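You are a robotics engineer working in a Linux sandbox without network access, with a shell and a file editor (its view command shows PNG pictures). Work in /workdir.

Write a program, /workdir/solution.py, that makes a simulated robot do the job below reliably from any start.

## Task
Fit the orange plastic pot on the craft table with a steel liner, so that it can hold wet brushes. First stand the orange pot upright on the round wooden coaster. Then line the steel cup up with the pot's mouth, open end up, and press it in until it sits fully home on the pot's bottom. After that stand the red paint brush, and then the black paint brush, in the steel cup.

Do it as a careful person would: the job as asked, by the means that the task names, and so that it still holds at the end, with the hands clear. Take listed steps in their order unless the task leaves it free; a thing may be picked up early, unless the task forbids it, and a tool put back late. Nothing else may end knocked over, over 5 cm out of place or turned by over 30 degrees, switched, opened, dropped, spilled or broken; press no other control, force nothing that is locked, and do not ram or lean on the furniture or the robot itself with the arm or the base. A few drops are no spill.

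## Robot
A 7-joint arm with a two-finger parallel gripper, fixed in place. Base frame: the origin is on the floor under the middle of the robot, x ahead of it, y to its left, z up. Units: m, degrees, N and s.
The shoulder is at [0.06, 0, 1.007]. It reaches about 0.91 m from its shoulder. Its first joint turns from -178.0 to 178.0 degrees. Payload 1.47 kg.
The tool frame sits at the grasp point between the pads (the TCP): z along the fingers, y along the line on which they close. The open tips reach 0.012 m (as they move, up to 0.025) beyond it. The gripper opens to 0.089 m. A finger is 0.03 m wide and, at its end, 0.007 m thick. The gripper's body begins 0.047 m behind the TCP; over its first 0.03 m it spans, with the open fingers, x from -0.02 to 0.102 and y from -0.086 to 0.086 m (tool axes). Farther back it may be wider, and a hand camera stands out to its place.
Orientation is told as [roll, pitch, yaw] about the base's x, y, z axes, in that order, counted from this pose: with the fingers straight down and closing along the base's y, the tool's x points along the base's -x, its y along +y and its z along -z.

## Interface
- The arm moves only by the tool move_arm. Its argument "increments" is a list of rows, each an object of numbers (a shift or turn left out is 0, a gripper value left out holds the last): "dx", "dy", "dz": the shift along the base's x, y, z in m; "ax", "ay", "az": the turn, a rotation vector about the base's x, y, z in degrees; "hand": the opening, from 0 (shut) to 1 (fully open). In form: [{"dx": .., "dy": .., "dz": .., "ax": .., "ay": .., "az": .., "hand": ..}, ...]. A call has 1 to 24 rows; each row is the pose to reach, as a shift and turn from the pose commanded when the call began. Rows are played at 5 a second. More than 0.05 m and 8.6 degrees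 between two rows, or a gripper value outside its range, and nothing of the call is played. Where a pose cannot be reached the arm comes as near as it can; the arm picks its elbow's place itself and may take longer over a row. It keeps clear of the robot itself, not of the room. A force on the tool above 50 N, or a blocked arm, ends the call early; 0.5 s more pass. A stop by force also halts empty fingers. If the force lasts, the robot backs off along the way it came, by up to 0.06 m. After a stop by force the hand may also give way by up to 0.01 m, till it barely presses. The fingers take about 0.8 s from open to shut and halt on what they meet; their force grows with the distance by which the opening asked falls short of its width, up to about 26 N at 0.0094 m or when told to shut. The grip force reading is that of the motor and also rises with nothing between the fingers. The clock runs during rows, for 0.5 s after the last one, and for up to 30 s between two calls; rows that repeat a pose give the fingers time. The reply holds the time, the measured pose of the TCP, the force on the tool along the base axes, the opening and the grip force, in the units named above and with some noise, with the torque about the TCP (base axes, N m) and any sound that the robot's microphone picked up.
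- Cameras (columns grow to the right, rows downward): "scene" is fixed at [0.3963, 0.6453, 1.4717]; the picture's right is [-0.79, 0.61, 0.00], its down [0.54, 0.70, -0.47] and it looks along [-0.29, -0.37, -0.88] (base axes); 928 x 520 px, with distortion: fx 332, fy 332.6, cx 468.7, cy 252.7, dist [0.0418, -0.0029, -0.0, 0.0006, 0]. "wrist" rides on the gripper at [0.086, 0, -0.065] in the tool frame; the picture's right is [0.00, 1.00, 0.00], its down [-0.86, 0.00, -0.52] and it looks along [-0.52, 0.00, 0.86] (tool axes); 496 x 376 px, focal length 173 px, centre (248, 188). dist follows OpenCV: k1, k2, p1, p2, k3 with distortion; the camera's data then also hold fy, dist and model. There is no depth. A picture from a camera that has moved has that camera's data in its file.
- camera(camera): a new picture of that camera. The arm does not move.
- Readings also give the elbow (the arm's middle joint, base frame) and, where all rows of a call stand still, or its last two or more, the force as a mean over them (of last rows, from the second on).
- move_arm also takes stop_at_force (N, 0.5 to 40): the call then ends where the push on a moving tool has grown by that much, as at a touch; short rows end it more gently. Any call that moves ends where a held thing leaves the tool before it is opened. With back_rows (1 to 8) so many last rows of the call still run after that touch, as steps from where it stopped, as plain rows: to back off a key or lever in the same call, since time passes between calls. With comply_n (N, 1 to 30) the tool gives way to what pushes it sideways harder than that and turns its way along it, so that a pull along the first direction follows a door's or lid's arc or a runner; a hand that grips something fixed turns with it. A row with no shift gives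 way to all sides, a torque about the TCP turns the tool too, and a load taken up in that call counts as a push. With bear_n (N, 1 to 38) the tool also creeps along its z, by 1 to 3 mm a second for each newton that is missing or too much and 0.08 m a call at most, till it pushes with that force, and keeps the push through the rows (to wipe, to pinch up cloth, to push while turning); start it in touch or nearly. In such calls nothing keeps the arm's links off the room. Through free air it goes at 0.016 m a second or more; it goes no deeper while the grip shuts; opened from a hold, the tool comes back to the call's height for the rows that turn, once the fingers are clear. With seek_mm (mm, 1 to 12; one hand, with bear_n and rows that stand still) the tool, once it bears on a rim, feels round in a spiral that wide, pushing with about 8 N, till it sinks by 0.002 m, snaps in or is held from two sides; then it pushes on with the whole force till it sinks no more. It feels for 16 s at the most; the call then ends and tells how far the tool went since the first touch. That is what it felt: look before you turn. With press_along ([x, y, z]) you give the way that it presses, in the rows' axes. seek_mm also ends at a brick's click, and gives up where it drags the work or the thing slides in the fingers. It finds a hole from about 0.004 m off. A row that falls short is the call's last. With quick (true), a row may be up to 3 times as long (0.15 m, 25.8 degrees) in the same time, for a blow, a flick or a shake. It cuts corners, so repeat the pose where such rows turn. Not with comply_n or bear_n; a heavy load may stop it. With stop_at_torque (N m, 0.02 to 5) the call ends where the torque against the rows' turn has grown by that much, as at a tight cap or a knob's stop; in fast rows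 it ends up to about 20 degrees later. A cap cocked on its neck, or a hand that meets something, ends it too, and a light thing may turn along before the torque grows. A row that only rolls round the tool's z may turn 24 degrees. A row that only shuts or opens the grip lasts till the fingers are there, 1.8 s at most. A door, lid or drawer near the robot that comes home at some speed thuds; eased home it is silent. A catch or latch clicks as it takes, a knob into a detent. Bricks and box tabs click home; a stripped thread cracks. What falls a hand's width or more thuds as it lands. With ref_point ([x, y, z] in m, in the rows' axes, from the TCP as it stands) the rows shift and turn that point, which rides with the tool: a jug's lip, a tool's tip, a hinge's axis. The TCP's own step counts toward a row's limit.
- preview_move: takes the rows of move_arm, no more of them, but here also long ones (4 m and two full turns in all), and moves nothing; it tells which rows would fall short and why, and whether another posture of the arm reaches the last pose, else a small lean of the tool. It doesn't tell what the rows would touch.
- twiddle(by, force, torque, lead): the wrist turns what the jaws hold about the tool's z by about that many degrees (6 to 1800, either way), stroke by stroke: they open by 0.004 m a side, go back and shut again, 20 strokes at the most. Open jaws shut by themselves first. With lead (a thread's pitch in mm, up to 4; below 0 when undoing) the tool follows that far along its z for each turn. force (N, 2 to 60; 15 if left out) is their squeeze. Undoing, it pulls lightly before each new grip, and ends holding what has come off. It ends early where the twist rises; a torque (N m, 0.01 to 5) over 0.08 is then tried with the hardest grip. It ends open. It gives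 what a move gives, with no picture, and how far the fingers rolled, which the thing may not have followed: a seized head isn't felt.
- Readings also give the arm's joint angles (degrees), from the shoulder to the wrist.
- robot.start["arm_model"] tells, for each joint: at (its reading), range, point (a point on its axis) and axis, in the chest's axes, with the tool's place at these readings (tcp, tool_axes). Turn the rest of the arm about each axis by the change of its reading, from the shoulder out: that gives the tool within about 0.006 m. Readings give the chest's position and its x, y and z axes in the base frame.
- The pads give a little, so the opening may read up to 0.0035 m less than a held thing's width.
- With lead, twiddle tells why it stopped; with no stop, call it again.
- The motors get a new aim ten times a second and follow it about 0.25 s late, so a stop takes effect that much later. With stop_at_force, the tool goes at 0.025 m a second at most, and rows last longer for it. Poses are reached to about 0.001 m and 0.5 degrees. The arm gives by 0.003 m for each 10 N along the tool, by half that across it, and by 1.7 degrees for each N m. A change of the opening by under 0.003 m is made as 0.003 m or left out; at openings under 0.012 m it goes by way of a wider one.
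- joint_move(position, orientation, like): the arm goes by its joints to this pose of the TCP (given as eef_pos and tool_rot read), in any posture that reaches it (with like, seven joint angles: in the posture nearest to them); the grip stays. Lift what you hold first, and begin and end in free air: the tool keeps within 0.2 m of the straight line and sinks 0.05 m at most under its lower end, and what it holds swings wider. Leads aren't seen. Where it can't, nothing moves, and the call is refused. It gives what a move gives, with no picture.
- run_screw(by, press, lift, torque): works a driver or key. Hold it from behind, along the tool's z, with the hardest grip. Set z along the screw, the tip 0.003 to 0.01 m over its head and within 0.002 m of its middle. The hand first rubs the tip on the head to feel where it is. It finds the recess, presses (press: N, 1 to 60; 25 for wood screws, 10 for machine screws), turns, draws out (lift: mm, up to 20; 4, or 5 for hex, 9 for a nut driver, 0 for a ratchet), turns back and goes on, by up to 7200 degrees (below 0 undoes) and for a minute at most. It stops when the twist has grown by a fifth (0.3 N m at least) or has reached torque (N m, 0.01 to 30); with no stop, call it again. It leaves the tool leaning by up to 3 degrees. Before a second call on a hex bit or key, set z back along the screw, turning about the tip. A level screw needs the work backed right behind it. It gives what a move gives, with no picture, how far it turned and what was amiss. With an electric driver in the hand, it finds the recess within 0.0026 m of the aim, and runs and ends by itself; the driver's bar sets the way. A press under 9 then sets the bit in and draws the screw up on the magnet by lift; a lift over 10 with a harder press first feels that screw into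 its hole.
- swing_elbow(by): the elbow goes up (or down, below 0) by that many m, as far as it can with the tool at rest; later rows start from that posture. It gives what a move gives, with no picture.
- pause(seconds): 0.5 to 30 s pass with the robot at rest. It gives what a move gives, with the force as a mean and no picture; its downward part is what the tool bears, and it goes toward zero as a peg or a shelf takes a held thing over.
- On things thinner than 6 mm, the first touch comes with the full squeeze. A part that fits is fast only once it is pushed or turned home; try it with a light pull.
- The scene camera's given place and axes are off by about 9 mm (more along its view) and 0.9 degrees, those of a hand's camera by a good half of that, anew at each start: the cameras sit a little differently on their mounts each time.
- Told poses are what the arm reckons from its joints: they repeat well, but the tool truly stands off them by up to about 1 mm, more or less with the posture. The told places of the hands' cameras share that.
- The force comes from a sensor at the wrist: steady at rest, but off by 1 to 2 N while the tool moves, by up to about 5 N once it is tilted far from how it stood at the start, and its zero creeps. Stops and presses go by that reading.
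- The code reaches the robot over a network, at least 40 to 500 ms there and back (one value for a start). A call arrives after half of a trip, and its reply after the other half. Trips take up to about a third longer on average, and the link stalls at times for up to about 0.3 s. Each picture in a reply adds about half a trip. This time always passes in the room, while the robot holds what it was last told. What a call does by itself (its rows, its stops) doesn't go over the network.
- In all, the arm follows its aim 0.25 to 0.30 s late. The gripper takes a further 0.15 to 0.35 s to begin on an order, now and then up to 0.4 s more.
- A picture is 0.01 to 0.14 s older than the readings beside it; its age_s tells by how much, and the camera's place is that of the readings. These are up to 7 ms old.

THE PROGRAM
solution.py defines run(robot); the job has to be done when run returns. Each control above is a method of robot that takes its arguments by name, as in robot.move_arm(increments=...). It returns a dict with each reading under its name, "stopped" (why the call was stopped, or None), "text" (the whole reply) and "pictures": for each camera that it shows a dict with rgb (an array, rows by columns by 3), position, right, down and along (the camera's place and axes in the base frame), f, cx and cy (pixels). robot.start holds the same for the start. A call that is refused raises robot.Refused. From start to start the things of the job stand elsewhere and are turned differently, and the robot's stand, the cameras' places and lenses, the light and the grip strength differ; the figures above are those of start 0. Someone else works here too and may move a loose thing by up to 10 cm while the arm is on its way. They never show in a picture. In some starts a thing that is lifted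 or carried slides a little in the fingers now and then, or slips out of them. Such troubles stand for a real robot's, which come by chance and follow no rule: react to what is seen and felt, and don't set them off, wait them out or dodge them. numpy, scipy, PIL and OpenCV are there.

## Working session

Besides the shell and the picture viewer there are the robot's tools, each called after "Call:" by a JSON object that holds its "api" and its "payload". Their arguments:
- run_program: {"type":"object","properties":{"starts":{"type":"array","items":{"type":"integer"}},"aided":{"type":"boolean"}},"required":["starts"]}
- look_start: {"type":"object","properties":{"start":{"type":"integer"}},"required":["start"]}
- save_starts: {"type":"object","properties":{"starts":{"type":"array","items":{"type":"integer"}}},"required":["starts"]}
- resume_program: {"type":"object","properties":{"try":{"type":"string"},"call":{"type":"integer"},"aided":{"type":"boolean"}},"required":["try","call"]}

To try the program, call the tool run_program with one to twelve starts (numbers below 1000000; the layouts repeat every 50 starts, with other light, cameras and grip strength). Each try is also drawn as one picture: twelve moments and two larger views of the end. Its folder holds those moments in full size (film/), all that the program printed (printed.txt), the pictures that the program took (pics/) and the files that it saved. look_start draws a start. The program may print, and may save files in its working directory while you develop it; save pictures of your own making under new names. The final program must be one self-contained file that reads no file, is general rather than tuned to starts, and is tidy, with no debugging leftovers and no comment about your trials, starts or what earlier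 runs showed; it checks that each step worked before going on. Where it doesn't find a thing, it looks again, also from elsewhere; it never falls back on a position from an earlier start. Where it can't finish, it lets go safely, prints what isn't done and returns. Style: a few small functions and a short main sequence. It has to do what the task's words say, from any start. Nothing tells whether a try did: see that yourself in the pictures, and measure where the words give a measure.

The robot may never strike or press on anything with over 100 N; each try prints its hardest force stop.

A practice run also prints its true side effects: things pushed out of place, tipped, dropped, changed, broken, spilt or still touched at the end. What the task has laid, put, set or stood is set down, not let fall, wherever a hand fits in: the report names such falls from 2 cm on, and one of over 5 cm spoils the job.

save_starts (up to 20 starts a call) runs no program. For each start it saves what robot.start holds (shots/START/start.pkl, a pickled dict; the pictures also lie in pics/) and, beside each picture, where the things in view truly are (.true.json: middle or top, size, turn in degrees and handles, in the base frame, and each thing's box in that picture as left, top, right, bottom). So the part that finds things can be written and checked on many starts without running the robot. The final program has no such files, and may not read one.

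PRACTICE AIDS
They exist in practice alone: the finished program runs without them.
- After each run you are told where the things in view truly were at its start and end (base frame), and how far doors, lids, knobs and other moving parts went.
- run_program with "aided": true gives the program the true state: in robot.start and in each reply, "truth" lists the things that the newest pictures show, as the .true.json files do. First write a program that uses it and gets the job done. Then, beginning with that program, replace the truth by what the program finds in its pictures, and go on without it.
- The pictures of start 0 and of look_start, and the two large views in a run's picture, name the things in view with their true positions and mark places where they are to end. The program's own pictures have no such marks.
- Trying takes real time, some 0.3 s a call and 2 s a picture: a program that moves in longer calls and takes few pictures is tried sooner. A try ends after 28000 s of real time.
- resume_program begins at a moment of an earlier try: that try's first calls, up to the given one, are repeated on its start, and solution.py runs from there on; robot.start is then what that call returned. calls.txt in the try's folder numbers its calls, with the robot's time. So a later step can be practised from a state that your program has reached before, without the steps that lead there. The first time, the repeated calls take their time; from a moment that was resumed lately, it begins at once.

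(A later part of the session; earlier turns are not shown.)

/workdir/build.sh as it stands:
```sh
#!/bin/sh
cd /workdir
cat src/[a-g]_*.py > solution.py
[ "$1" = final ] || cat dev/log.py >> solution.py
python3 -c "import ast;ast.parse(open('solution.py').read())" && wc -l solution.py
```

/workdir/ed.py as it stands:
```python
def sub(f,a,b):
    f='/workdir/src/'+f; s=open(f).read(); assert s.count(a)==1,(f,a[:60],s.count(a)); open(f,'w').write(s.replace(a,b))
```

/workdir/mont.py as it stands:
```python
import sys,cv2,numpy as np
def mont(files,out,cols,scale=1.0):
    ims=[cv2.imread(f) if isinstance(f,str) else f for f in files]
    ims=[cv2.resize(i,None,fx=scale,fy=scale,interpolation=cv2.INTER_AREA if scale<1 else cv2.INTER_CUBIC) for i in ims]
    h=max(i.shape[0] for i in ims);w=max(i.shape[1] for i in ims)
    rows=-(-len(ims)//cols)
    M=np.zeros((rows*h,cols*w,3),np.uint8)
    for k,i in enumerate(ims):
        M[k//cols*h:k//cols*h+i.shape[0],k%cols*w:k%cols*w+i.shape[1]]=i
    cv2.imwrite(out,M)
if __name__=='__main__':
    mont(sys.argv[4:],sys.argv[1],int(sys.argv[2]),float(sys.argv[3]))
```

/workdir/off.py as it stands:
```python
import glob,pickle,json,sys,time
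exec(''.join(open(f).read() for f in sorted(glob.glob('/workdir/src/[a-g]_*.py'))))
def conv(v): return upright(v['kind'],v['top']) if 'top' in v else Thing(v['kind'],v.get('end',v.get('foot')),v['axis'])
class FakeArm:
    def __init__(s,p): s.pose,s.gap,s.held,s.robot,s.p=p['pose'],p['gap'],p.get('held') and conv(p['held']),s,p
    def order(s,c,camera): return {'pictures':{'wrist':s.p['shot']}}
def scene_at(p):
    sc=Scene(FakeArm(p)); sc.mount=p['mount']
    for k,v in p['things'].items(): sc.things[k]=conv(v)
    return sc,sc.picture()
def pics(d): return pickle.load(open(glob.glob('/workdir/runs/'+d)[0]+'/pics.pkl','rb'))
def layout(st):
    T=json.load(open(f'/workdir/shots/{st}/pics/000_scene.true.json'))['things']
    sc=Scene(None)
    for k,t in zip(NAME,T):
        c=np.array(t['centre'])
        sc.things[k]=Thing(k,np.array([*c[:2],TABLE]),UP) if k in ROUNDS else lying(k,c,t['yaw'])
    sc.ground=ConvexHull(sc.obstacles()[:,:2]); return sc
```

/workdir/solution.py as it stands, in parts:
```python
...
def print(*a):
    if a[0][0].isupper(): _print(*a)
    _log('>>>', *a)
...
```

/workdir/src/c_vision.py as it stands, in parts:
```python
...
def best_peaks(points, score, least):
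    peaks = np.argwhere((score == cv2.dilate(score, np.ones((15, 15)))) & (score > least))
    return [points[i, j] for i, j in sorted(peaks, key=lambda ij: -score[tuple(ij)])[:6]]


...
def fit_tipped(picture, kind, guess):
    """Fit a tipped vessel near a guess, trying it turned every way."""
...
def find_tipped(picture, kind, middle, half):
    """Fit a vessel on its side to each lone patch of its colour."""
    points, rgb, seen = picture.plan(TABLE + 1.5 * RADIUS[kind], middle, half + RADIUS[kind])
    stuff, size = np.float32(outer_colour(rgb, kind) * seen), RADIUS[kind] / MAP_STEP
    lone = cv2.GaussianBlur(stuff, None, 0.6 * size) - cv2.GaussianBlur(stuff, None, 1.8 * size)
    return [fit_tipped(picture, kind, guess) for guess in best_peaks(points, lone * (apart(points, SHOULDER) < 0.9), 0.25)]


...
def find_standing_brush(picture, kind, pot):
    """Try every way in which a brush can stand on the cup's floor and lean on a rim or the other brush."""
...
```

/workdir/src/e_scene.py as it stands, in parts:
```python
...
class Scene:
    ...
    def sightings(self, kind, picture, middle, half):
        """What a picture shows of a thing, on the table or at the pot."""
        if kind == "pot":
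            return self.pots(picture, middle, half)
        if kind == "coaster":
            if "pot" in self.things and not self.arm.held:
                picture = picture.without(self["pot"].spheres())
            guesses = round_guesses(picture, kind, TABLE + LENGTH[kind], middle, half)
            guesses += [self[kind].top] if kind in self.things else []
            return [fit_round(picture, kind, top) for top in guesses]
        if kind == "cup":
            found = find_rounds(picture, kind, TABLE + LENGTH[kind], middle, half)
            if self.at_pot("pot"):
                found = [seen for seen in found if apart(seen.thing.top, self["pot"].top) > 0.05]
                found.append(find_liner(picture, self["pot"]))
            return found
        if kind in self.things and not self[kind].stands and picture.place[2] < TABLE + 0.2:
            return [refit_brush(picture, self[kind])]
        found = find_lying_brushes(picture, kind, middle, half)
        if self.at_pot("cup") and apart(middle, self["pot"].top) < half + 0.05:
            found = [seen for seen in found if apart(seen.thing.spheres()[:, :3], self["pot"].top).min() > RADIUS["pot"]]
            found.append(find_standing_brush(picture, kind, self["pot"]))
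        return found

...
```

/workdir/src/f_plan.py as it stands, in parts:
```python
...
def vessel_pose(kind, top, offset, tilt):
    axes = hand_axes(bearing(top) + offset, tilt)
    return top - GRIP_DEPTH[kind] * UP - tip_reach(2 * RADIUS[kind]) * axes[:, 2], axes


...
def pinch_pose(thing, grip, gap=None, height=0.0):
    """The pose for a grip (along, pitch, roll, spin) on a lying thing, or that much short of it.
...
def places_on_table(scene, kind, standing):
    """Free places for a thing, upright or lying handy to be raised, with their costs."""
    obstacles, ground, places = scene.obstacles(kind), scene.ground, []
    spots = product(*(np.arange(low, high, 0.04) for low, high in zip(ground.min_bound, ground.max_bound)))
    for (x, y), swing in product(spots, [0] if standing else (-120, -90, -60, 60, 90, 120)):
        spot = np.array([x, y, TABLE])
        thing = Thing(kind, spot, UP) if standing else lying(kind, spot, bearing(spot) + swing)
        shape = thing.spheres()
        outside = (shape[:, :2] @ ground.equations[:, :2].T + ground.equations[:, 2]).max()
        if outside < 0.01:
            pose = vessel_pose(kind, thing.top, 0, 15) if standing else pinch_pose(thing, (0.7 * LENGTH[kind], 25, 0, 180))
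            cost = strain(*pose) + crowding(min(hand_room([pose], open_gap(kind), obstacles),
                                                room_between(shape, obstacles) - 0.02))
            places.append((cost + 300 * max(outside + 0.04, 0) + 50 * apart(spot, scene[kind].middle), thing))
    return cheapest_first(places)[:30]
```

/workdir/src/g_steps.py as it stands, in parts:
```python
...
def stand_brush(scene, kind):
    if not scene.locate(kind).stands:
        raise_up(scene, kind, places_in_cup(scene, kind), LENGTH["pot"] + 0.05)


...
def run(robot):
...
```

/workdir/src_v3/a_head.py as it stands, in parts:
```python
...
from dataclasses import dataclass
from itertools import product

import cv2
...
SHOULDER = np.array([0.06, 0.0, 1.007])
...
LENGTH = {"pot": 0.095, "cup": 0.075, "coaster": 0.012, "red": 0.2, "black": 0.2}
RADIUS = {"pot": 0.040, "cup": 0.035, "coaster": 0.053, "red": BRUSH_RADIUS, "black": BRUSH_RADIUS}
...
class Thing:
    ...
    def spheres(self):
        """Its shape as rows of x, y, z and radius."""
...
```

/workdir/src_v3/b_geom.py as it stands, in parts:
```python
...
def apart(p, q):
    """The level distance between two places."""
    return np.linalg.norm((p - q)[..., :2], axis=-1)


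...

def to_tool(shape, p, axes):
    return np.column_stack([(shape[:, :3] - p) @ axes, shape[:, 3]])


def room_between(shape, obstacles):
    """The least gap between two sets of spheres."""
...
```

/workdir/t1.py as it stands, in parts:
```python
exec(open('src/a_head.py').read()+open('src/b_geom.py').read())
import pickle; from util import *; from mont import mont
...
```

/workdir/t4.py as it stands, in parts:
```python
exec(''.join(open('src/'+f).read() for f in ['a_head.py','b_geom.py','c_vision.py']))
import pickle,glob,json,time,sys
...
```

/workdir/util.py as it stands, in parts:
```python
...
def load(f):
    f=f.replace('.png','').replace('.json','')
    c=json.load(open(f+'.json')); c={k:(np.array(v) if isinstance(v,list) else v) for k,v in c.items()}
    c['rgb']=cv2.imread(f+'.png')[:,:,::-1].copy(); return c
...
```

```bash
cd /workdir && cp -r src src_v4 && python3 - <<'EOF'
import re
s=open('src/g_steps.py').read()
s=re.sub(r'\n *print\("(lower|carry|press)",[^\n]*','',s)
s=re.sub(r'\n *scene\.picture\(\)(?=\n)','',s)
open('src/g_steps.py','w').write(s)
import glob,pickle
print({(tuple(round(v,3) for v in p['chest position'])) for p in (pickle.load(open(f,'rb')) for f in glob.glob('shots/*/start.pkl'))})
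EOF
./build.sh final; python3 -m pyflakes solution.py 2>&1 | head; python3 - <<'EOF'
import ast,re
src=open('/workdir/solution.py').read(); t=ast.parse(src)
names=[n.name for n in ast.walk(t) if isinstance(n,(ast.FunctionDef,ast.ClassDef))]+[x.id for n in t.body if isinstance(n,ast.Assign) for tg in n.targets for x in ast.walk(tg) if isinstance(x,ast.Name)]+[a.asname or a.name for n in t.body if isinstance(n,(ast.Import,ast.ImportFrom)) for a in n.names]
print('unused',[n for n in names if len(re.findall(r'\b'+n+r'\b',src))<2])
print('long',[(i+1,len(l)) for i,l in enumerate(src.split('\n')) if len(l)>120])
print(sorted([(n.end_lineno-n.lineno+1,n.name) for n in ast.walk(t) if isinstance(n,ast.FunctionDef)])[-8:])
EOF
grep -n "print(" solution.py; sed -n '/^def carry_lying/,$p' solution.py
```

```text
{(-0.0, -0.0, 1.007)}
1269 solution.py
python3.13: No module named pyflakes
unused ['to_tool', '__getitem__']
long [(509, 123), (832, 121), (1049, 123), (1247, 126)]
[(17, 'survey'), (18, 'carry_lying'), (18, 'fit_round'), (20, 'run'), (23, 'press_cup'), (23, 'sightings'), (24, 'best_brush'), (26, 'fit_tipped')]
919:                print(f"The {NAME[kind]} shows nowhere, so it is taken to be still at the pot.")
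1241:            print(f"Making things safe: {trouble}.")
1260:                print("Done.")
1264:            print(f"Trying to {left[0][0]}: {trouble}.")
1269:    print("Not done: " + "; ".join(step[0] for step in left) + ".")
def carry_lying(scene, kind, grips, goals, lift):
    """Take a lying thing to one of the goals; tells whether there was a way."""
    arm, obstacles = scene.arm, scene.obstacles(kind)
    for grip, put in plan_lying(scene[kind], grips, goals, lift, obstacles):
        take = pinch_pose(scene[kind], grip)
        carry = arm.having_taken(scene[kind], take).route(raised(put, lift), obstacles)
        if arm.can_follow(arm.route(take, obstacles), carry + [put]):
            break
    else:
        return False
    pick_lying(scene, kind, grip)
    for _, put in poses_for(arm.held, goals, lift, obstacles, 8):
        route = arm.route(raised(put, lift), obstacles)
        if arm.can_follow(route + [put]):
            arm.follow(route)
            lower(scene, put, 0.025)
            return True
    raise Trouble(f"there is no way to set the {NAME[kind]} down")


def raise_up(scene, kind, goals, lift):
    """Stand a lying thing at one of the goals; if the arm cannot do that from where it lies, lay it handier."""
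    if not (carry_lying(scene, kind, raising_grips(kind), goals, lift)
            or carry_lying(scene, kind, shifting_grips(kind), places_on_table(scene, kind, False), 0.03)):
        raise Trouble(f"the {NAME[kind]} is out of reach")


def stand_pot(scene):
    scene.locate("coaster")
    if not scene.locate("pot").stands:
        return raise_up(scene, "pot", places_on_table(scene, "pot", True), 0.03)
    carry_upright(scene, "pot", "coaster", LENGTH["pot"], 0.035)


def press_cup(scene):
    """Push on the cup's rim with the shoulders of the half-open fingers till it sinks no more."""
    arm = scene.arm

    def pose_for(tilt):
        axes = hand_axes(bearing(scene["pot"].top), tilt)
        return scene["pot"].top - CUP_SINK * UP - 0.017 * axes[:, 2], axes

    tilt = next((t for t in range(0, 60, 3) if in_reach(*raised(pose_for(t), 0.03))), 60)
    approach(scene, "pot", backed(pose_for(tilt), 0.01))
    home = pose_for(tilt)
    arm.open_to(0.038)
    arm.line(raised(home, 0.03))
    for force in (15, 35):
        seated = arm.feel(raised(home, -0.035), force, 0.003) and abs(arm.pose[0][2] - home[0][2]) < 0.005
        if seated:
            break
    arm.line(raised(arm.pose, 0.004))
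    arm.open_to(0.02)
    arm.line(raised(home, 0.05))
    if not seated:
        raise Trouble("the cup does not sit on the pot's bottom")
    scene.pressed = True


def line_pot(scene):
    """Let the cup down into the pot till the fingertips that hold it meet the pot's rim, then press it home."""
    if not scene.at_pot("cup") and not scene.locate("cup").stands:
        return raise_up(scene, "cup", places_on_table(scene, "cup", True), 0.03)
    if not scene.at_pot("cup"):
        carry_upright(scene, "cup", "pot", GRIP_DEPTH["cup"], LENGTH["cup"] - GRIP_DEPTH["cup"] + 0.025)
    press_cup(scene)


def stand_brush(scene, kind):
    if not scene.locate(kind).stands:
        raise_up(scene, kind, places_in_cup(scene, kind), LENGTH["pot"] + 0.05)


def carry_back(scene):
    arm = scene.arm
    if arm.held and not arm.slipped:
        arm.travel(raised(arm.taken_at, 0.04), scene.obstacles(arm.held.kind))


def empty_hand(scene):
    """Note where the thing that was taken is now, and set it down there if the fingers still have it."""
    arm = scene.arm
    if arm.held:
        thing, slipped = scene[arm.held.kind], arm.slipped
        thing.foot = thing.foot + (in_room(arm.held, arm.pose).middle - thing.middle) * [1, 1, 0]
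        arm.held = None
        if not slipped:
            arm.feel(at_level(arm.pose, TABLE), 2.5)
            arm.open_to(arm.gap + 0.02)


def draw_clear(scene):
    pose = scene.arm.pose
    scene.arm.play([backed(pose, 0.03), drawn_in(*raised(backed(pose, 0.05), 0.05))])


def recover(scene):
    """Put back what the fingers still hold and take the hand clear."""
    for action in (carry_back, empty_hand, draw_clear):
        try:
            action(scene)
        except Trouble as trouble:
            print(f"Making things safe: {trouble}.")


STEPS = (("stand the pot on the coaster", lambda scene: scene.at_pot("coaster", 0.012), stand_pot),
         ("press the cup into the pot", lambda scene: scene.pressed, line_pot),
         ("stand the red brush in the cup", lambda scene: scene.at_pot("red"), lambda scene: stand_brush(scene, "red")),
         ("stand the black brush in the cup", lambda scene: scene.at_pot("black"), lambda scene: stand_brush(scene, "black")))


def run(robot):
    scene, left, troubles = Scene(Arm(robot)), STEPS, Counter()
    for _ in range(40):
        try:
            if scene.ground:
                scene.inspect()
            else:
                scene.calibrate()
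            left = [step for step in STEPS if not step[1](scene)]
            if not left:
                print("Done.")
                return
            left[0][2](scene)
        except Trouble as trouble:
            print(f"Trying to {left[0][0]}: {trouble}.")
            recover(scene)
            troubles[str(trouble)] += 1
            if troubles[str(trouble)] == 8:
                break
    print("Not done: " + "; ".join(step[0] for step in left) + ".")
```

```bash
cd /workdir && python3 - <<'EOF'
from ed import sub
sub('b_geom.py','''def to_tool(shape, p, axes):
    return np.column_stack([(shape[:, :3] - p) @ axes, shape[:, 3]])


''','')
sub('c_vision.py','''    return [fit_tipped(picture, kind, guess) for guess in best_peaks(points, lone * (apart(points, SHOULDER) < 0.9), 0.25)]
''','''    lone *= apart(points, SHOULDER) < 0.9
    return [fit_tipped(picture, kind, guess) for guess in best_peaks(points, lone, 0.25)]
''')
sub('e_scene.py','''            found = [seen for seen in found if apart(seen.thing.spheres()[:, :3], self["pot"].top).min() > RADIUS["pot"]]
            found.append(find_standing_brush(picture, kind, self["pot"]))
''','''            pot = self["pot"]
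            found = [seen for seen in found if apart(seen.thing.spheres()[:, :3], pot.top).min() > RADIUS["pot"]]
            found.append(find_standing_brush(picture, kind, pot))
''')
sub('f_plan.py','''            pose = vessel_pose(kind, thing.top, 0, 15) if standing else pinch_pose(thing, (0.7 * LENGTH[kind], 25, 0, 180))
''','''            pose = (vessel_pose(kind, thing.top, 0, 15) if standing
                    else pinch_pose(thing, (0.7 * LENGTH[kind], 25, 0, 180)))
''')
sub('a_head.py','from itertools import product\n','from functools import partial\nfrom itertools import product\n')
sub('g_steps.py','''lambda scene: stand_brush(scene, "red"))''','''partial(stand_brush, kind="red"))''')
sub('g_steps.py','''lambda scene: stand_brush(scene, "black"))''','''partial(stand_brush, kind="black"))''')
sub('g_steps.py','''STEPS = (("stand''','''# ---------------------------------------------------------------- the job

# Each step: its name, the test of whether it is done, and what does it.
STEPS = (("stand''')
sub('g_steps.py','''def carry_back(scene):''','''# ---------------------------------------------------------------- after a trouble

def carry_back(scene):''')
sub('g_steps.py','''def run(robot):
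''','''def run(robot):
    """Look at the work, do the first step that is not done, and so on till none is left."""
''')
sub('g_steps.py','''            left = [step for step in STEPS if not step[1](scene)]
            if not left:
                print("Done.")
                return
            left[0][2](scene)
''','''            left = [(name, action) for name, is_done, action in STEPS if not is_done(scene)]
            if not left:
                print("Done.")
                return
            left[0][1](scene)
''')
EOF
./build.sh final; awk 'length>120' solution.py; python3 -c "
import solution; print(solution.run.__doc__)"; grep -n -i -E "truth|open\(|pickle|start [0-9]|trial" solution.py; cp solution.py final_v1.py
```

```text
1275 solution.py
Look at the work, do the first step that is not done, and so on till none is left.
```

Call:
{"api": "run_program", "payload": {"starts": [30,31,32,33,34,35,36,37,38,39], "aided": false}}

```text
start 30: the program ran to its end; ended at 238 s after 105 calls; force stops 0; side effects: none; picture: runs/028_start30/film.png
truly, at the start (base frame, m): pencil cup middle [0.076, 0.774, 0.788], turned 103.0 degrees; wooden coaster middle [0.347, 0.518, 0.746], turned -3.0 degrees; steel cup middle [0.521, 0.374, 0.778], turned 112.0 degrees; paint brush middle [0.445, 0.24, 0.745], turned 171.0 degrees; paint brush middle [0.193, 0.548, 0.745], turned 47.0 degrees
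truly, at the end (base frame, m): pencil cup middle [0.347, 0.52, 0.8], turned 15.0 degrees; wooden coaster middle [0.347, 0.518, 0.746], turned -3.0 degrees; steel cup middle [0.346, 0.52, 0.794], turned 146.0 degrees; paint brush middle [0.362, 0.493, 0.848], turned -52.0 degrees; paint brush middle [0.372, 0.501, 0.85], turned -51.0 degrees
truly, parts that move: glue gun stand switch turns from -12 (shut) to 12 (open) degrees: -12 at the start, -12 to -12 on the way, -12 at the end; glue gun trigger slides from 0 (shut) to 12 (open) mm: -0 at the start, -0 to -0 on the way, -0 at the end; badge press lever turns from 0 (shut) to 47 (open) degrees: -0 at the start, -0 to -0 on the way, -0 at the end
Trying to press the cup into the pot: the steel cup has moved.
Done.

start 31: the program ran to its end; ended at 282 s after 155 calls; force stops 0; side effects: none; picture: runs/028_start31/film.png
truly, at the start (base frame, m): pencil cup middle [0.323, 0.569, 0.788], turned -99.0 degrees; wooden coaster middle [0.564, 0.49, 0.746], turned -17.0 degrees; steel cup middle [0.651, 0.313, 0.778], turned -72.0 degrees; paint brush middle [0.661, 0.152, 0.745], turned -102.0 degrees; paint brush middle [0.242, 0.707, 0.745], turned 27.0 degrees
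truly, at the end (base frame, m): pencil cup middle [0.564, 0.491, 0.8], turned -115.0 degrees; wooden coaster middle [0.564, 0.49, 0.746], turned -17.0 degrees; steel cup middle [0.563, 0.491, 0.794], turned -61.0 degrees; paint brush middle [0.579, 0.464, 0.848], turned -57.0 degrees; paint brush middle [0.589, 0.471, 0.851], turned -57.0 degrees; award card middle [0.622, 0.636, 0.742], turned -41.0 degrees; award card middle [0.622, 0.636, 0.741], turned -43.0 degrees; award card middle [0.622, 0.636, 0.74], turned -45.0 degrees
truly, parts that move: glue gun stand switch turns from -12 (shut) to 12 (open) degrees: -12 at the start, -12 to -12 on the way, -12 at the end; seal press ram slides from 0 (shut) to 60 (open) mm: 0 at the start, 0 to 0 on the way, 0 at the end; seal press lever turns from 0 (shut) to 34 (open) degrees: -0 at the start, -0 to -0 on the way, -0 at the end; glue gun trigger slides from 0 (shut) to 12 (open) mm: -0 at the start, -0 to -0 on the way, -0 at the end
Trying to stand the black brush in the cup: the black brush slipped out of the fingers.
Trying to stand the black brush in the cup: the black brush slipped out of the fingers.
Done.

start 32: the program ran to its end; ended at 238 s after 117 calls; force stops 0; side effects: none; picture: runs/028_start32/film.png
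truly, at the start (base frame, m): pencil cup middle [0.06, 0.753, 0.788], turned -9.0 degrees; wooden coaster middle [0.372, 0.573, 0.746], turned 56.0 degrees; steel cup middle [0.689, 0.267, 0.778], turned 9.0 degrees; paint brush middle [0.501, 0.295, 0.745], turned -140.0 degrees; paint brush middle [0.267, 0.533, 0.745], turned -42.0 degrees
truly, at the end (base frame, m): pencil cup middle [0.372, 0.575, 0.8], turned -131.0 degrees; wooden coaster middle [0.372, 0.573, 0.746], turned 56.0 degrees; steel cup middle [0.373, 0.575, 0.794], turned 34.0 degrees; paint brush middle [0.39, 0.549, 0.848], turned -57.0 degrees; paint brush middle [0.399, 0.587, 0.86], turned 10.0 degrees
truly, parts that move: glue gun stand switch turns from -12 (shut) to 12 (open) degrees: -12 at the start, -12 to -12 on the way, -12 at the end; shavings drawer slides from 0 (shut) to 60 (open) mm: 0 at the start, 0 to 0 on the way, 0 at the end
Trying to stand the pot on the coaster: the orange pot has moved.
Done.

start 33: the program ran to its end; ended at 185 s after 106 calls; force stops 0; side effects: none; picture: runs/028_start33/film.png
truly, at the start (base frame, m): pencil cup middle [0.281, 0.719, 0.788], turned 4.0 degrees; wooden coaster middle [0.417, 0.615, 0.746], turned -2.0 degrees; steel cup middle [0.269, 0.549, 0.778], turned 112.0 degrees; paint brush middle [0.549, 0.309, 0.745], turned 48.0 degrees; paint brush middle [0.092, 0.786, 0.745], turned -174.0 degrees
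truly, at the end (base frame, m): pencil cup middle [0.418, 0.617, 0.8], turned -9.0 degrees; wooden coaster middle [0.417, 0.615, 0.746], turned -2.0 degrees; steel cup middle [0.417, 0.616, 0.794], turned 103.0 degrees; paint brush middle [0.443, 0.599, 0.848], turned -34.0 degrees; paint brush middle [0.435, 0.59, 0.851], turned -35.0 degrees; award card middle [0.587, 0.672, 0.742], turned -41.0 degrees; award card middle [0.587, 0.672, 0.741], turned -43.0 degrees; award card middle [0.587, 0.672, 0.74], turned -45.0 degrees; greeting card middle [0.382, 0.834, 0.74], turned -47.0 degrees
truly, parts that move: glue gun stand switch turns from -12 (shut) to 12 (open) degrees: -12 at the start, -12 to -12 on the way, -12 at the end; glue gun trigger slides from 0 (shut) to 12 (open) mm: -0 at the start, -0 to -0 on the way, -0 at the end
Done.

start 34: the program ran to its end; ended at 258 s after 125 calls; force stops 0; side effects: none; picture: runs/028_start34/film.png
truly, at the start (base frame, m): pencil cup middle [0.218, 0.681, 0.788], turned -127.0 degrees; wooden coaster middle [0.251, 0.496, 0.746], turned -71.0 degrees; steel cup middle [0.493, 0.291, 0.778], turned -136.0 degrees; paint brush middle [0.438, 0.532, 0.745], turned -71.0 degrees; paint brush middle [0.086, 0.677, 0.745], turned -62.0 degrees
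truly, at the end (base frame, m): pencil cup middle [0.253, 0.496, 0.8], turned -136.0 degrees; wooden coaster middle [0.251, 0.496, 0.746], turned -71.0 degrees; steel cup middle [0.252, 0.495, 0.794], turned -102.0 degrees; paint brush middle [0.237, 0.522, 0.848], turned 117.0 degrees; paint brush middle [0.248, 0.528, 0.85], turned 116.0 degrees
truly, parts that move: glue gun stand switch turns from -12 (shut) to 12 (open) degrees: -12 at the start, -12 to -12 on the way, -12 at the end; glue gun trigger slides from 0 (shut) to 12 (open) mm: -0 at the start, -0 to -0 on the way, -0 at the end
Trying to stand the red brush in the cup: the red brush slipped out of the fingers.
Done.

start 35: the program ran to its end; ended at 212 s after 114 calls; force stops 0; side effects: none; picture: runs/028_start35/film.png
truly, at the start (base frame, m): pencil cup middle [0.18, 0.775, 0.788], turned -177.0 degrees; wooden coaster middle [0.39, 0.54, 0.746], turned 37.0 degrees; steel cup middle [0.582, 0.265, 0.778], turned 121.0 degrees; paint brush middle [0.365, 0.324, 0.745], turned 147.0 degrees; paint brush middle [0.11, 0.583, 0.745], turned 113.0 degrees
truly, at the end (base frame, m): pencil cup middle [0.391, 0.541, 0.8], turned 159.0 degrees; wooden coaster middle [0.39, 0.54, 0.746], turned 37.0 degrees; steel cup middle [0.391, 0.542, 0.794], turned 154.0 degrees; paint brush middle [0.36, 0.539, 0.849], turned 178.0 degrees; paint brush middle [0.422, 0.536, 0.85], turned -28.0 degrees; award card middle [0.516, 0.672, 0.742], turned -41.0 degrees; award card middle [0.516, 0.672, 0.741], turned -43.0 degrees; award card middle [0.516, 0.672, 0.74], turned -45.0 degrees
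truly, parts that move: glue gun stand switch turns from -12 (shut) to 12 (open) degrees: -12 at the start, -12 to -12 on the way, -12 at the end; glue gun trigger slides from 0 (shut) to 12 (open) mm: -0 at the start, -0 to -0 on the way, -0 at the end; shavings drawer slides from 0 (shut) to 60 (open) mm: 0 at the start, 0 to 0 on the way, 0 at the end; seal press ram slides from 0 (shut) to 60 (open) mm: 0 at the start, 0 to 0 on the way, 0 at the end; seal press die slides from 0 (shut) to 24 (open) mm: -0 at the start, -0 to -0 on the way, -0 at the end; seal press lever turns from 0 (shut) to 34 (open) degrees: -0 at the start, -0 to -0 on the way, -0 at the end
Trying to stand the pot on the coaster: the orange pot is no longer in its place.
Done.

start 36: the program ran to its end; ended at 240 s after 122 calls; force stops 0; side effects: none; picture: runs/028_start36/film.png
truly, at the start (base frame, m): pencil cup middle [0.204, 0.782, 0.788], turned -87.0 degrees; wooden coaster middle [0.363, 0.443, 0.746], turned 137.0 degrees; steel cup middle [0.658, 0.406, 0.778], turned -173.0 degrees; paint brush middle [0.503, 0.262, 0.745], turned 147.0 degrees; paint brush middle [0.209, 0.54, 0.745], turned 140.0 degrees
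truly, at the end (base frame, m): pencil cup middle [0.366, 0.443, 0.8], turned -113.0 degrees; wooden coaster middle [0.363, 0.443, 0.746], turned 137.0 degrees; steel cup middle [0.366, 0.442, 0.794], turned -149.0 degrees; paint brush middle [0.348, 0.468, 0.848], turned 124.0 degrees; paint brush middle [0.39, 0.422, 0.852], turned -63.0 degrees
truly, parts that move: badge press lever turns from 0 (shut) to 47 (open) degrees: -0 at the start, -0 to -0 on the way, -0 at the end; glue gun stand switch turns from -12 (shut) to 12 (open) degrees: -12 at the start, -12 to -12 on the way, -12 at the end; glue gun trigger slides from 0 (shut) to 12 (open) mm: -0 at the start, -0 to -0 on the way, -0 at the end
Trying to stand the pot on the coaster: the orange pot is no longer in its place.
Done.

start 37: the program ran to its end; ended at 193 s after 102 calls; force stops 0; side effects: none; picture: runs/028_start37/film.png
truly, at the start (base frame, m): pencil cup middle [0.305, 0.718, 0.788], turned 75.0 degrees; wooden coaster middle [0.446, 0.62, 0.746], turned -121.0 degrees; steel cup middle [0.529, 0.252, 0.778], turned 64.0 degrees; paint brush middle [0.605, 0.269, 0.745], turned 135.0 degrees; paint brush middle [0.124, 0.637, 0.745], turned -88.0 degrees
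truly, at the end (base frame, m): pencil cup middle [0.448, 0.621, 0.8], turned 62.0 degrees; wooden coaster middle [0.446, 0.62, 0.746], turned -120.0 degrees; steel cup middle [0.448, 0.62, 0.794], turned 155.0 degrees; paint brush middle [0.424, 0.64, 0.848], turned 141.0 degrees; paint brush middle [0.478, 0.631, 0.859], turned 15.0 degrees; award card middle [0.552, 0.707, 0.742], turned -41.0 degrees; award card middle [0.552, 0.707, 0.741], turned -43.0 degrees; award card middle [0.552, 0.707, 0.74], turned -45.0 degrees
truly, parts that move: glue gun stand switch turns from -12 (shut) to 12 (open) degrees: -12 at the start, -12 to -12 on the way, -12 at the end; glue gun trigger slides from 0 (shut) to 12 (open) mm: -0 at the start, -0 to -0 on the way, -0 at the end; seal press ram slides from 0 (shut) to 60 (open) mm: 0 at the start, 0 to 0 on the way, 0 at the end; seal press die slides from 0 (shut) to 24 (open) mm: -0 at the start, -0 to -0 on the way, -0 at the end; seal press lever turns from 0 (shut) to 34 (open) degrees: -0 at the start, -0 to -0 on the way, -0 at the end
Done.

start 38: the program ran to its end; ended at 215 s after 109 calls; force stops 0; side effects: none; picture: runs/028_start38/film.png
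truly, at the start (base frame, m): pencil cup middle [0.15, 0.711, 0.788], turned -127.0 degrees; wooden coaster middle [0.491, 0.559, 0.746], turned -32.0 degrees; steel cup middle [0.706, 0.288, 0.778], turned 111.0 degrees; paint brush middle [0.517, 0.364, 0.745], turned -174.0 degrees; paint brush middle [0.192, 0.525, 0.745], turned -33.0 degrees
truly, at the end (base frame, m): pencil cup middle [0.493, 0.56, 0.8], turned -156.0 degrees; wooden coaster middle [0.491, 0.559, 0.746], turned -32.0 degrees; steel cup middle [0.493, 0.56, 0.794], turned 140.0 degrees; paint brush middle [0.51, 0.535, 0.848], turned -55.0 degrees; paint brush middle [0.518, 0.574, 0.86], turned 31.0 degrees; award card middle [0.587, 0.672, 0.742], turned -41.0 degrees; award card middle [0.587, 0.672, 0.741], turned -43.0 degrees; award card middle [0.587, 0.672, 0.74], turned -45.0 degrees
truly, parts that move: glue gun stand switch turns from -12 (shut) to 12 (open) degrees: -12 at the start, -12 to -12 on the way, -12 at the end; seal press ram slides from 0 (shut) to 60 (open) mm: 0 at the start, 0 to 0 on the way, 0 at the end; seal press die slides from 0 (shut) to 24 (open) mm: -0 at the start, -0 to -0 on the way, -0 at the end; shavings drawer slides from 0 (shut) to 60 (open) mm: 0 at the start, 0 to 0 on the way, 0 at the end; seal press lever turns from 0 (shut) to 34 (open) degrees: -0 at the start, -0 to -0 on the way, -0 at the end
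Trying to stand the pot on the coaster: the orange pot has moved.
Done.

start 39: the program ran to its end; ended at 206 s after 121 calls; force stops 0; side effects: none; picture: runs/028_start39/film.png
truly, at the start (base frame, m): pencil cup middle [0.276, 0.639, 0.788], turned -14.0 degrees; wooden coaster middle [0.327, 0.479, 0.746], turned 58.0 degrees; steel cup middle [0.588, 0.326, 0.778], turned -50.0 degrees; paint brush middle [0.427, 0.305, 0.745], turned -14.0 degrees; paint brush middle [0.135, 0.682, 0.745], turned 73.0 degrees
truly, at the end (base frame, m): pencil cup middle [0.329, 0.479, 0.8], turned -24.0 degrees; wooden coaster middle [0.327, 0.479, 0.746], turned 58.0 degrees; steel cup middle [0.328, 0.479, 0.794], turned -16.0 degrees; paint brush middle [0.359, 0.475, 0.848], turned -4.0 degrees; paint brush middle [0.359, 0.487, 0.85], turned -4.0 degrees
truly, parts that move: glue gun stand switch turns from -12 (shut) to 12 (open) degrees: -12 at the start, -12 to -12 on the way, -12 at the end; glue gun trigger slides from 0 (shut) to 12 (open) mm: -0 at the start, -0 to -0 on the way, -0 at the end
Trying to stand the red brush in the cup: the fingers missed the red brush.
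Done.
```

```bash
cd /workdir && ls runs/028_start30 runs/028_start30/film | head -30; python3 - <<'EOF'
import glob,cv2,json,numpy as np
from mont import mont
ims=[]
for s in range(30,40):
    f=sorted(glob.glob(f'runs/028_start{s}/pics/*wrist.png'))[-1]
    im=cv2.imread(f); h,w=im.shape[:2]; c=im[0:260,w//2-130:w//2+130].copy(); cv2.putText(c,str(s),(3,16),0,.6,(0,255,0),2); ims.append(c)
mont(ims,'m1.png',5,1.25)
EOF
```

```text
runs/028_start30:
calls.txt
film
film.png
pics
printed.txt
solution.py

runs/028_start30/film:
00_0s.png
01_20s.png
02_34s.png
03_56s.png
04_75s.png
05_95s.png
06_110s.png
07_131s.png
08_156s.png
09_188s.png
10_209s.png
11_238s.png
```

View /workdir/m1.png

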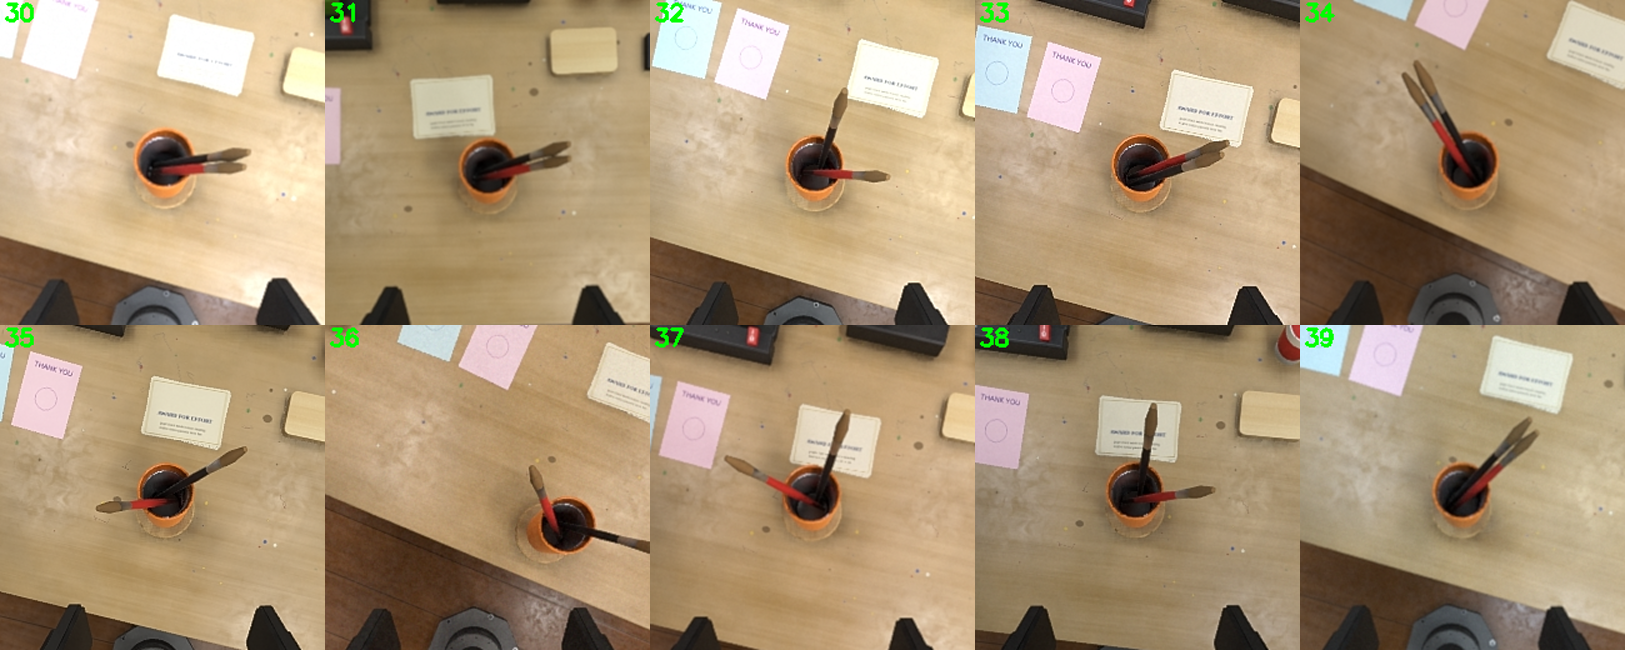

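View /workdir/runs/028_start38/film.png

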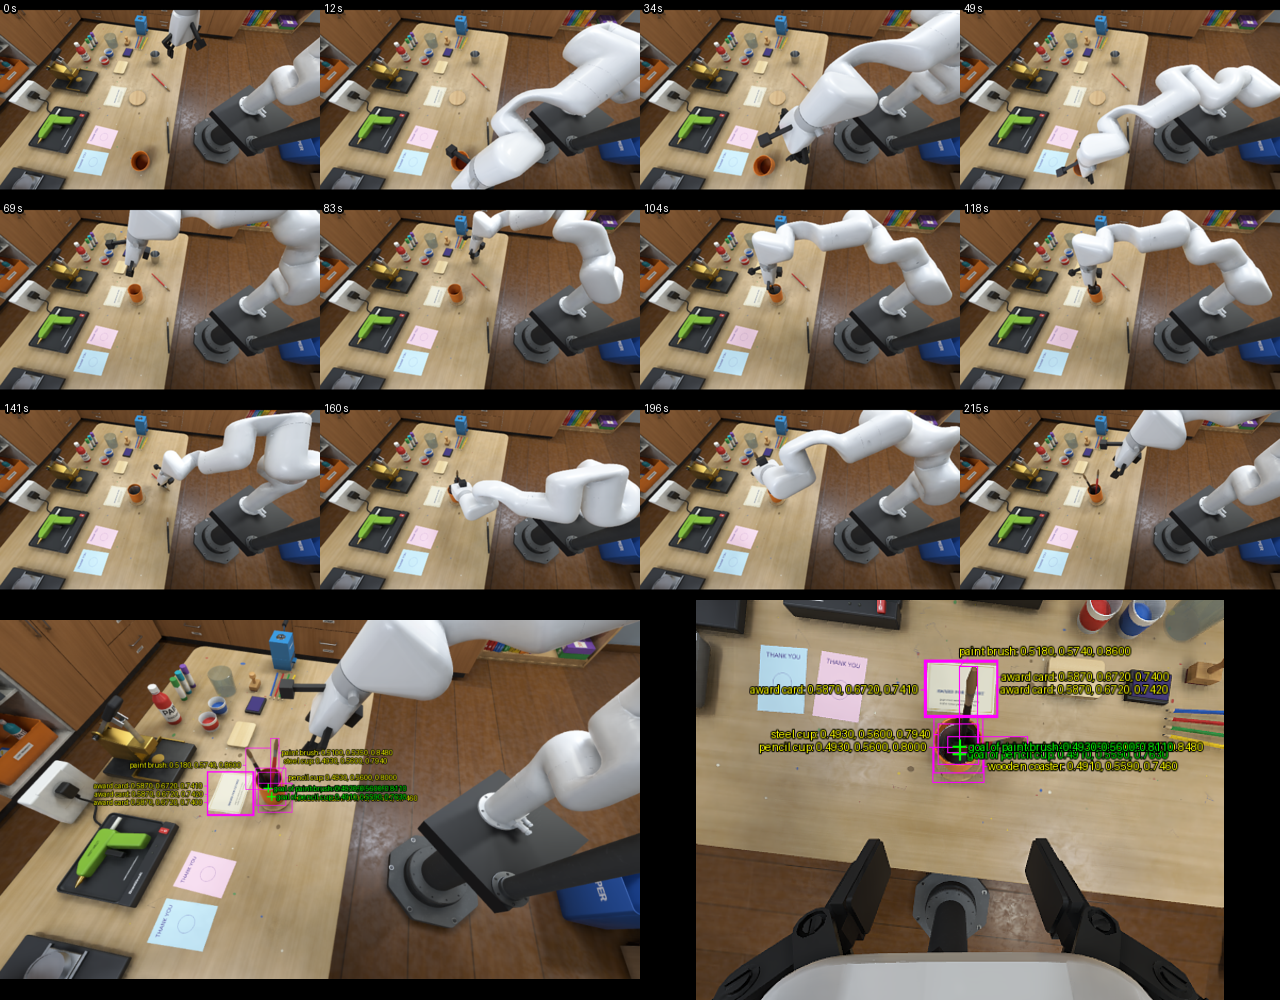

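```bash
cd /workdir && python3 - <<'EOF'
exec(open('off.py').read())
for d in ('024_start51','024_start63','025_start110','026_start118','026_start114','026_start119'):
    P=pics(d); T=P[-1]['truth']; cup=[t for t in T if t['name']=='steel cup'][0]
    for t in T:
        if t['name']=='paint brush': print(d,np.round(1e3*(np.array(t['centre'])-[*cup['centre'][:2],0])),{k:v for k,v in t.items() if k not in('name','centre','box')})
print(cup)
EOF
```

```text
024_start51 [ 27.  16. 848.] {'size': [0.2, 0.013, 0.011], 'yaw': 28.0, 'tilt': 58, 'foot_top_z': [0.76, 0.936]}
024_start51 [ 14. -25. 860.] {'size': [0.2, 0.013, 0.011], 'yaw': -62.0, 'tilt': 88, 'foot_top_z': [0.76, 0.96]}
024_start63 [ 15. -28. 848.] {'size': [0.2, 0.013, 0.011], 'yaw': -63.0, 'tilt': 79, 'foot_top_z': [0.759, 0.937]}
024_start63 [ 26.  13. 860.] {'size': [0.2, 0.013, 0.011], 'yaw': 27.0, 'tilt': 83, 'foot_top_z': [0.76, 0.96]}
025_start110 [-31.   1. 848.] {'size': [0.2, 0.013, 0.011], 'yaw': 179.0, 'tilt': 59, 'foot_top_z': [0.76, 0.937]}
025_start110 [ -1.  29. 860.] {'size': [0.2, 0.013, 0.011], 'yaw': 77.0, 'tilt': 88, 'foot_top_z': [0.76, 0.96]}
026_start118 [ 17. -26. 848.] {'size': [0.2, 0.013, 0.011], 'yaw': -56.0, 'tilt': 78, 'foot_top_z': [0.759, 0.937]}
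026_start118 [ 25.  15. 860.] {'size': [0.2, 0.013, 0.011], 'yaw': 29.0, 'tilt': 82, 'foot_top_z': [0.76, 0.96]}
026_start114 [-14.  27. 848.] {'size': [0.2, 0.013, 0.011], 'yaw': 120.0, 'tilt': 59, 'foot_top_z': [0.76, 0.936]}
026_start114 [ -2.  33. 851.] {'size': [0.2, 0.013, 0.011], 'yaw': 117.0, 'tilt': 63, 'foot_top_z': [0.76, 0.943]}
026_start119 [ 30.   3. 848.] {'size': [0.2, 0.013, 0.011], 'yaw': 3.0, 'tilt': 59, 'foot_top_z': [0.76, 0.937]}
026_start119 [-32.  -6. 851.] {'size': [0.2, 0.013, 0.011], 'yaw': 172.0, 'tilt': 67, 'foot_top_z': [0.759, 0.942]}
{'name': 'steel cup', 'centre': [0.414, 0.538, 0.794], 'size': [0.07, 0.068, 0.075], 'yaw': -6.0, 'tilt': 0, 'foot_top_z': [0.756, 0.831]}
```

```bash
cd /workdir && cmp solution.py final_v1.py && echo same && wc -l solution.py && python3 -m py_compile solution.py && echo compiles; grep -nE "open\(|pickle|imwrite|\.save\(|truth|np\.load" solution.py; tail -40 solution.py
```

```text
same
1275 solution.py
compiles

def recover(scene):
    """Put back what the fingers still hold and take the hand clear."""
    for action in (carry_back, empty_hand, draw_clear):
        try:
            action(scene)
        except Trouble as trouble:
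            print(f"Making things safe: {trouble}.")


# ---------------------------------------------------------------- the job

# Each step: its name, the test of whether it is done, and what does it.
STEPS = (("stand the pot on the coaster", lambda scene: scene.at_pot("coaster", 0.012), stand_pot),
         ("press the cup into the pot", lambda scene: scene.pressed, line_pot),
         ("stand the red brush in the cup", lambda scene: scene.at_pot("red"), partial(stand_brush, kind="red")),
         ("stand the black brush in the cup", lambda scene: scene.at_pot("black"), partial(stand_brush, kind="black")))


def run(robot):
    """Look at the work, do the first step that is not done, and so on till none is left."""
    scene, left, troubles = Scene(Arm(robot)), STEPS, Counter()
    for _ in range(40):
        try:
            if scene.ground:
                scene.inspect()
            else:
                scene.calibrate()
            left = [(name, action) for name, is_done, action in STEPS if not is_done(scene)]
            if not left:
                print("Done.")
                return
            left[0][1](scene)
        except Trouble as trouble:
            print(f"Trying to {left[0][0]}: {trouble}.")
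            recover(scene)
            troubles[str(trouble)] += 1
            if troubles[str(trouble)] == 8:
                break
    print("Not done: " + "; ".join(step[0] for step in left) + ".")
```

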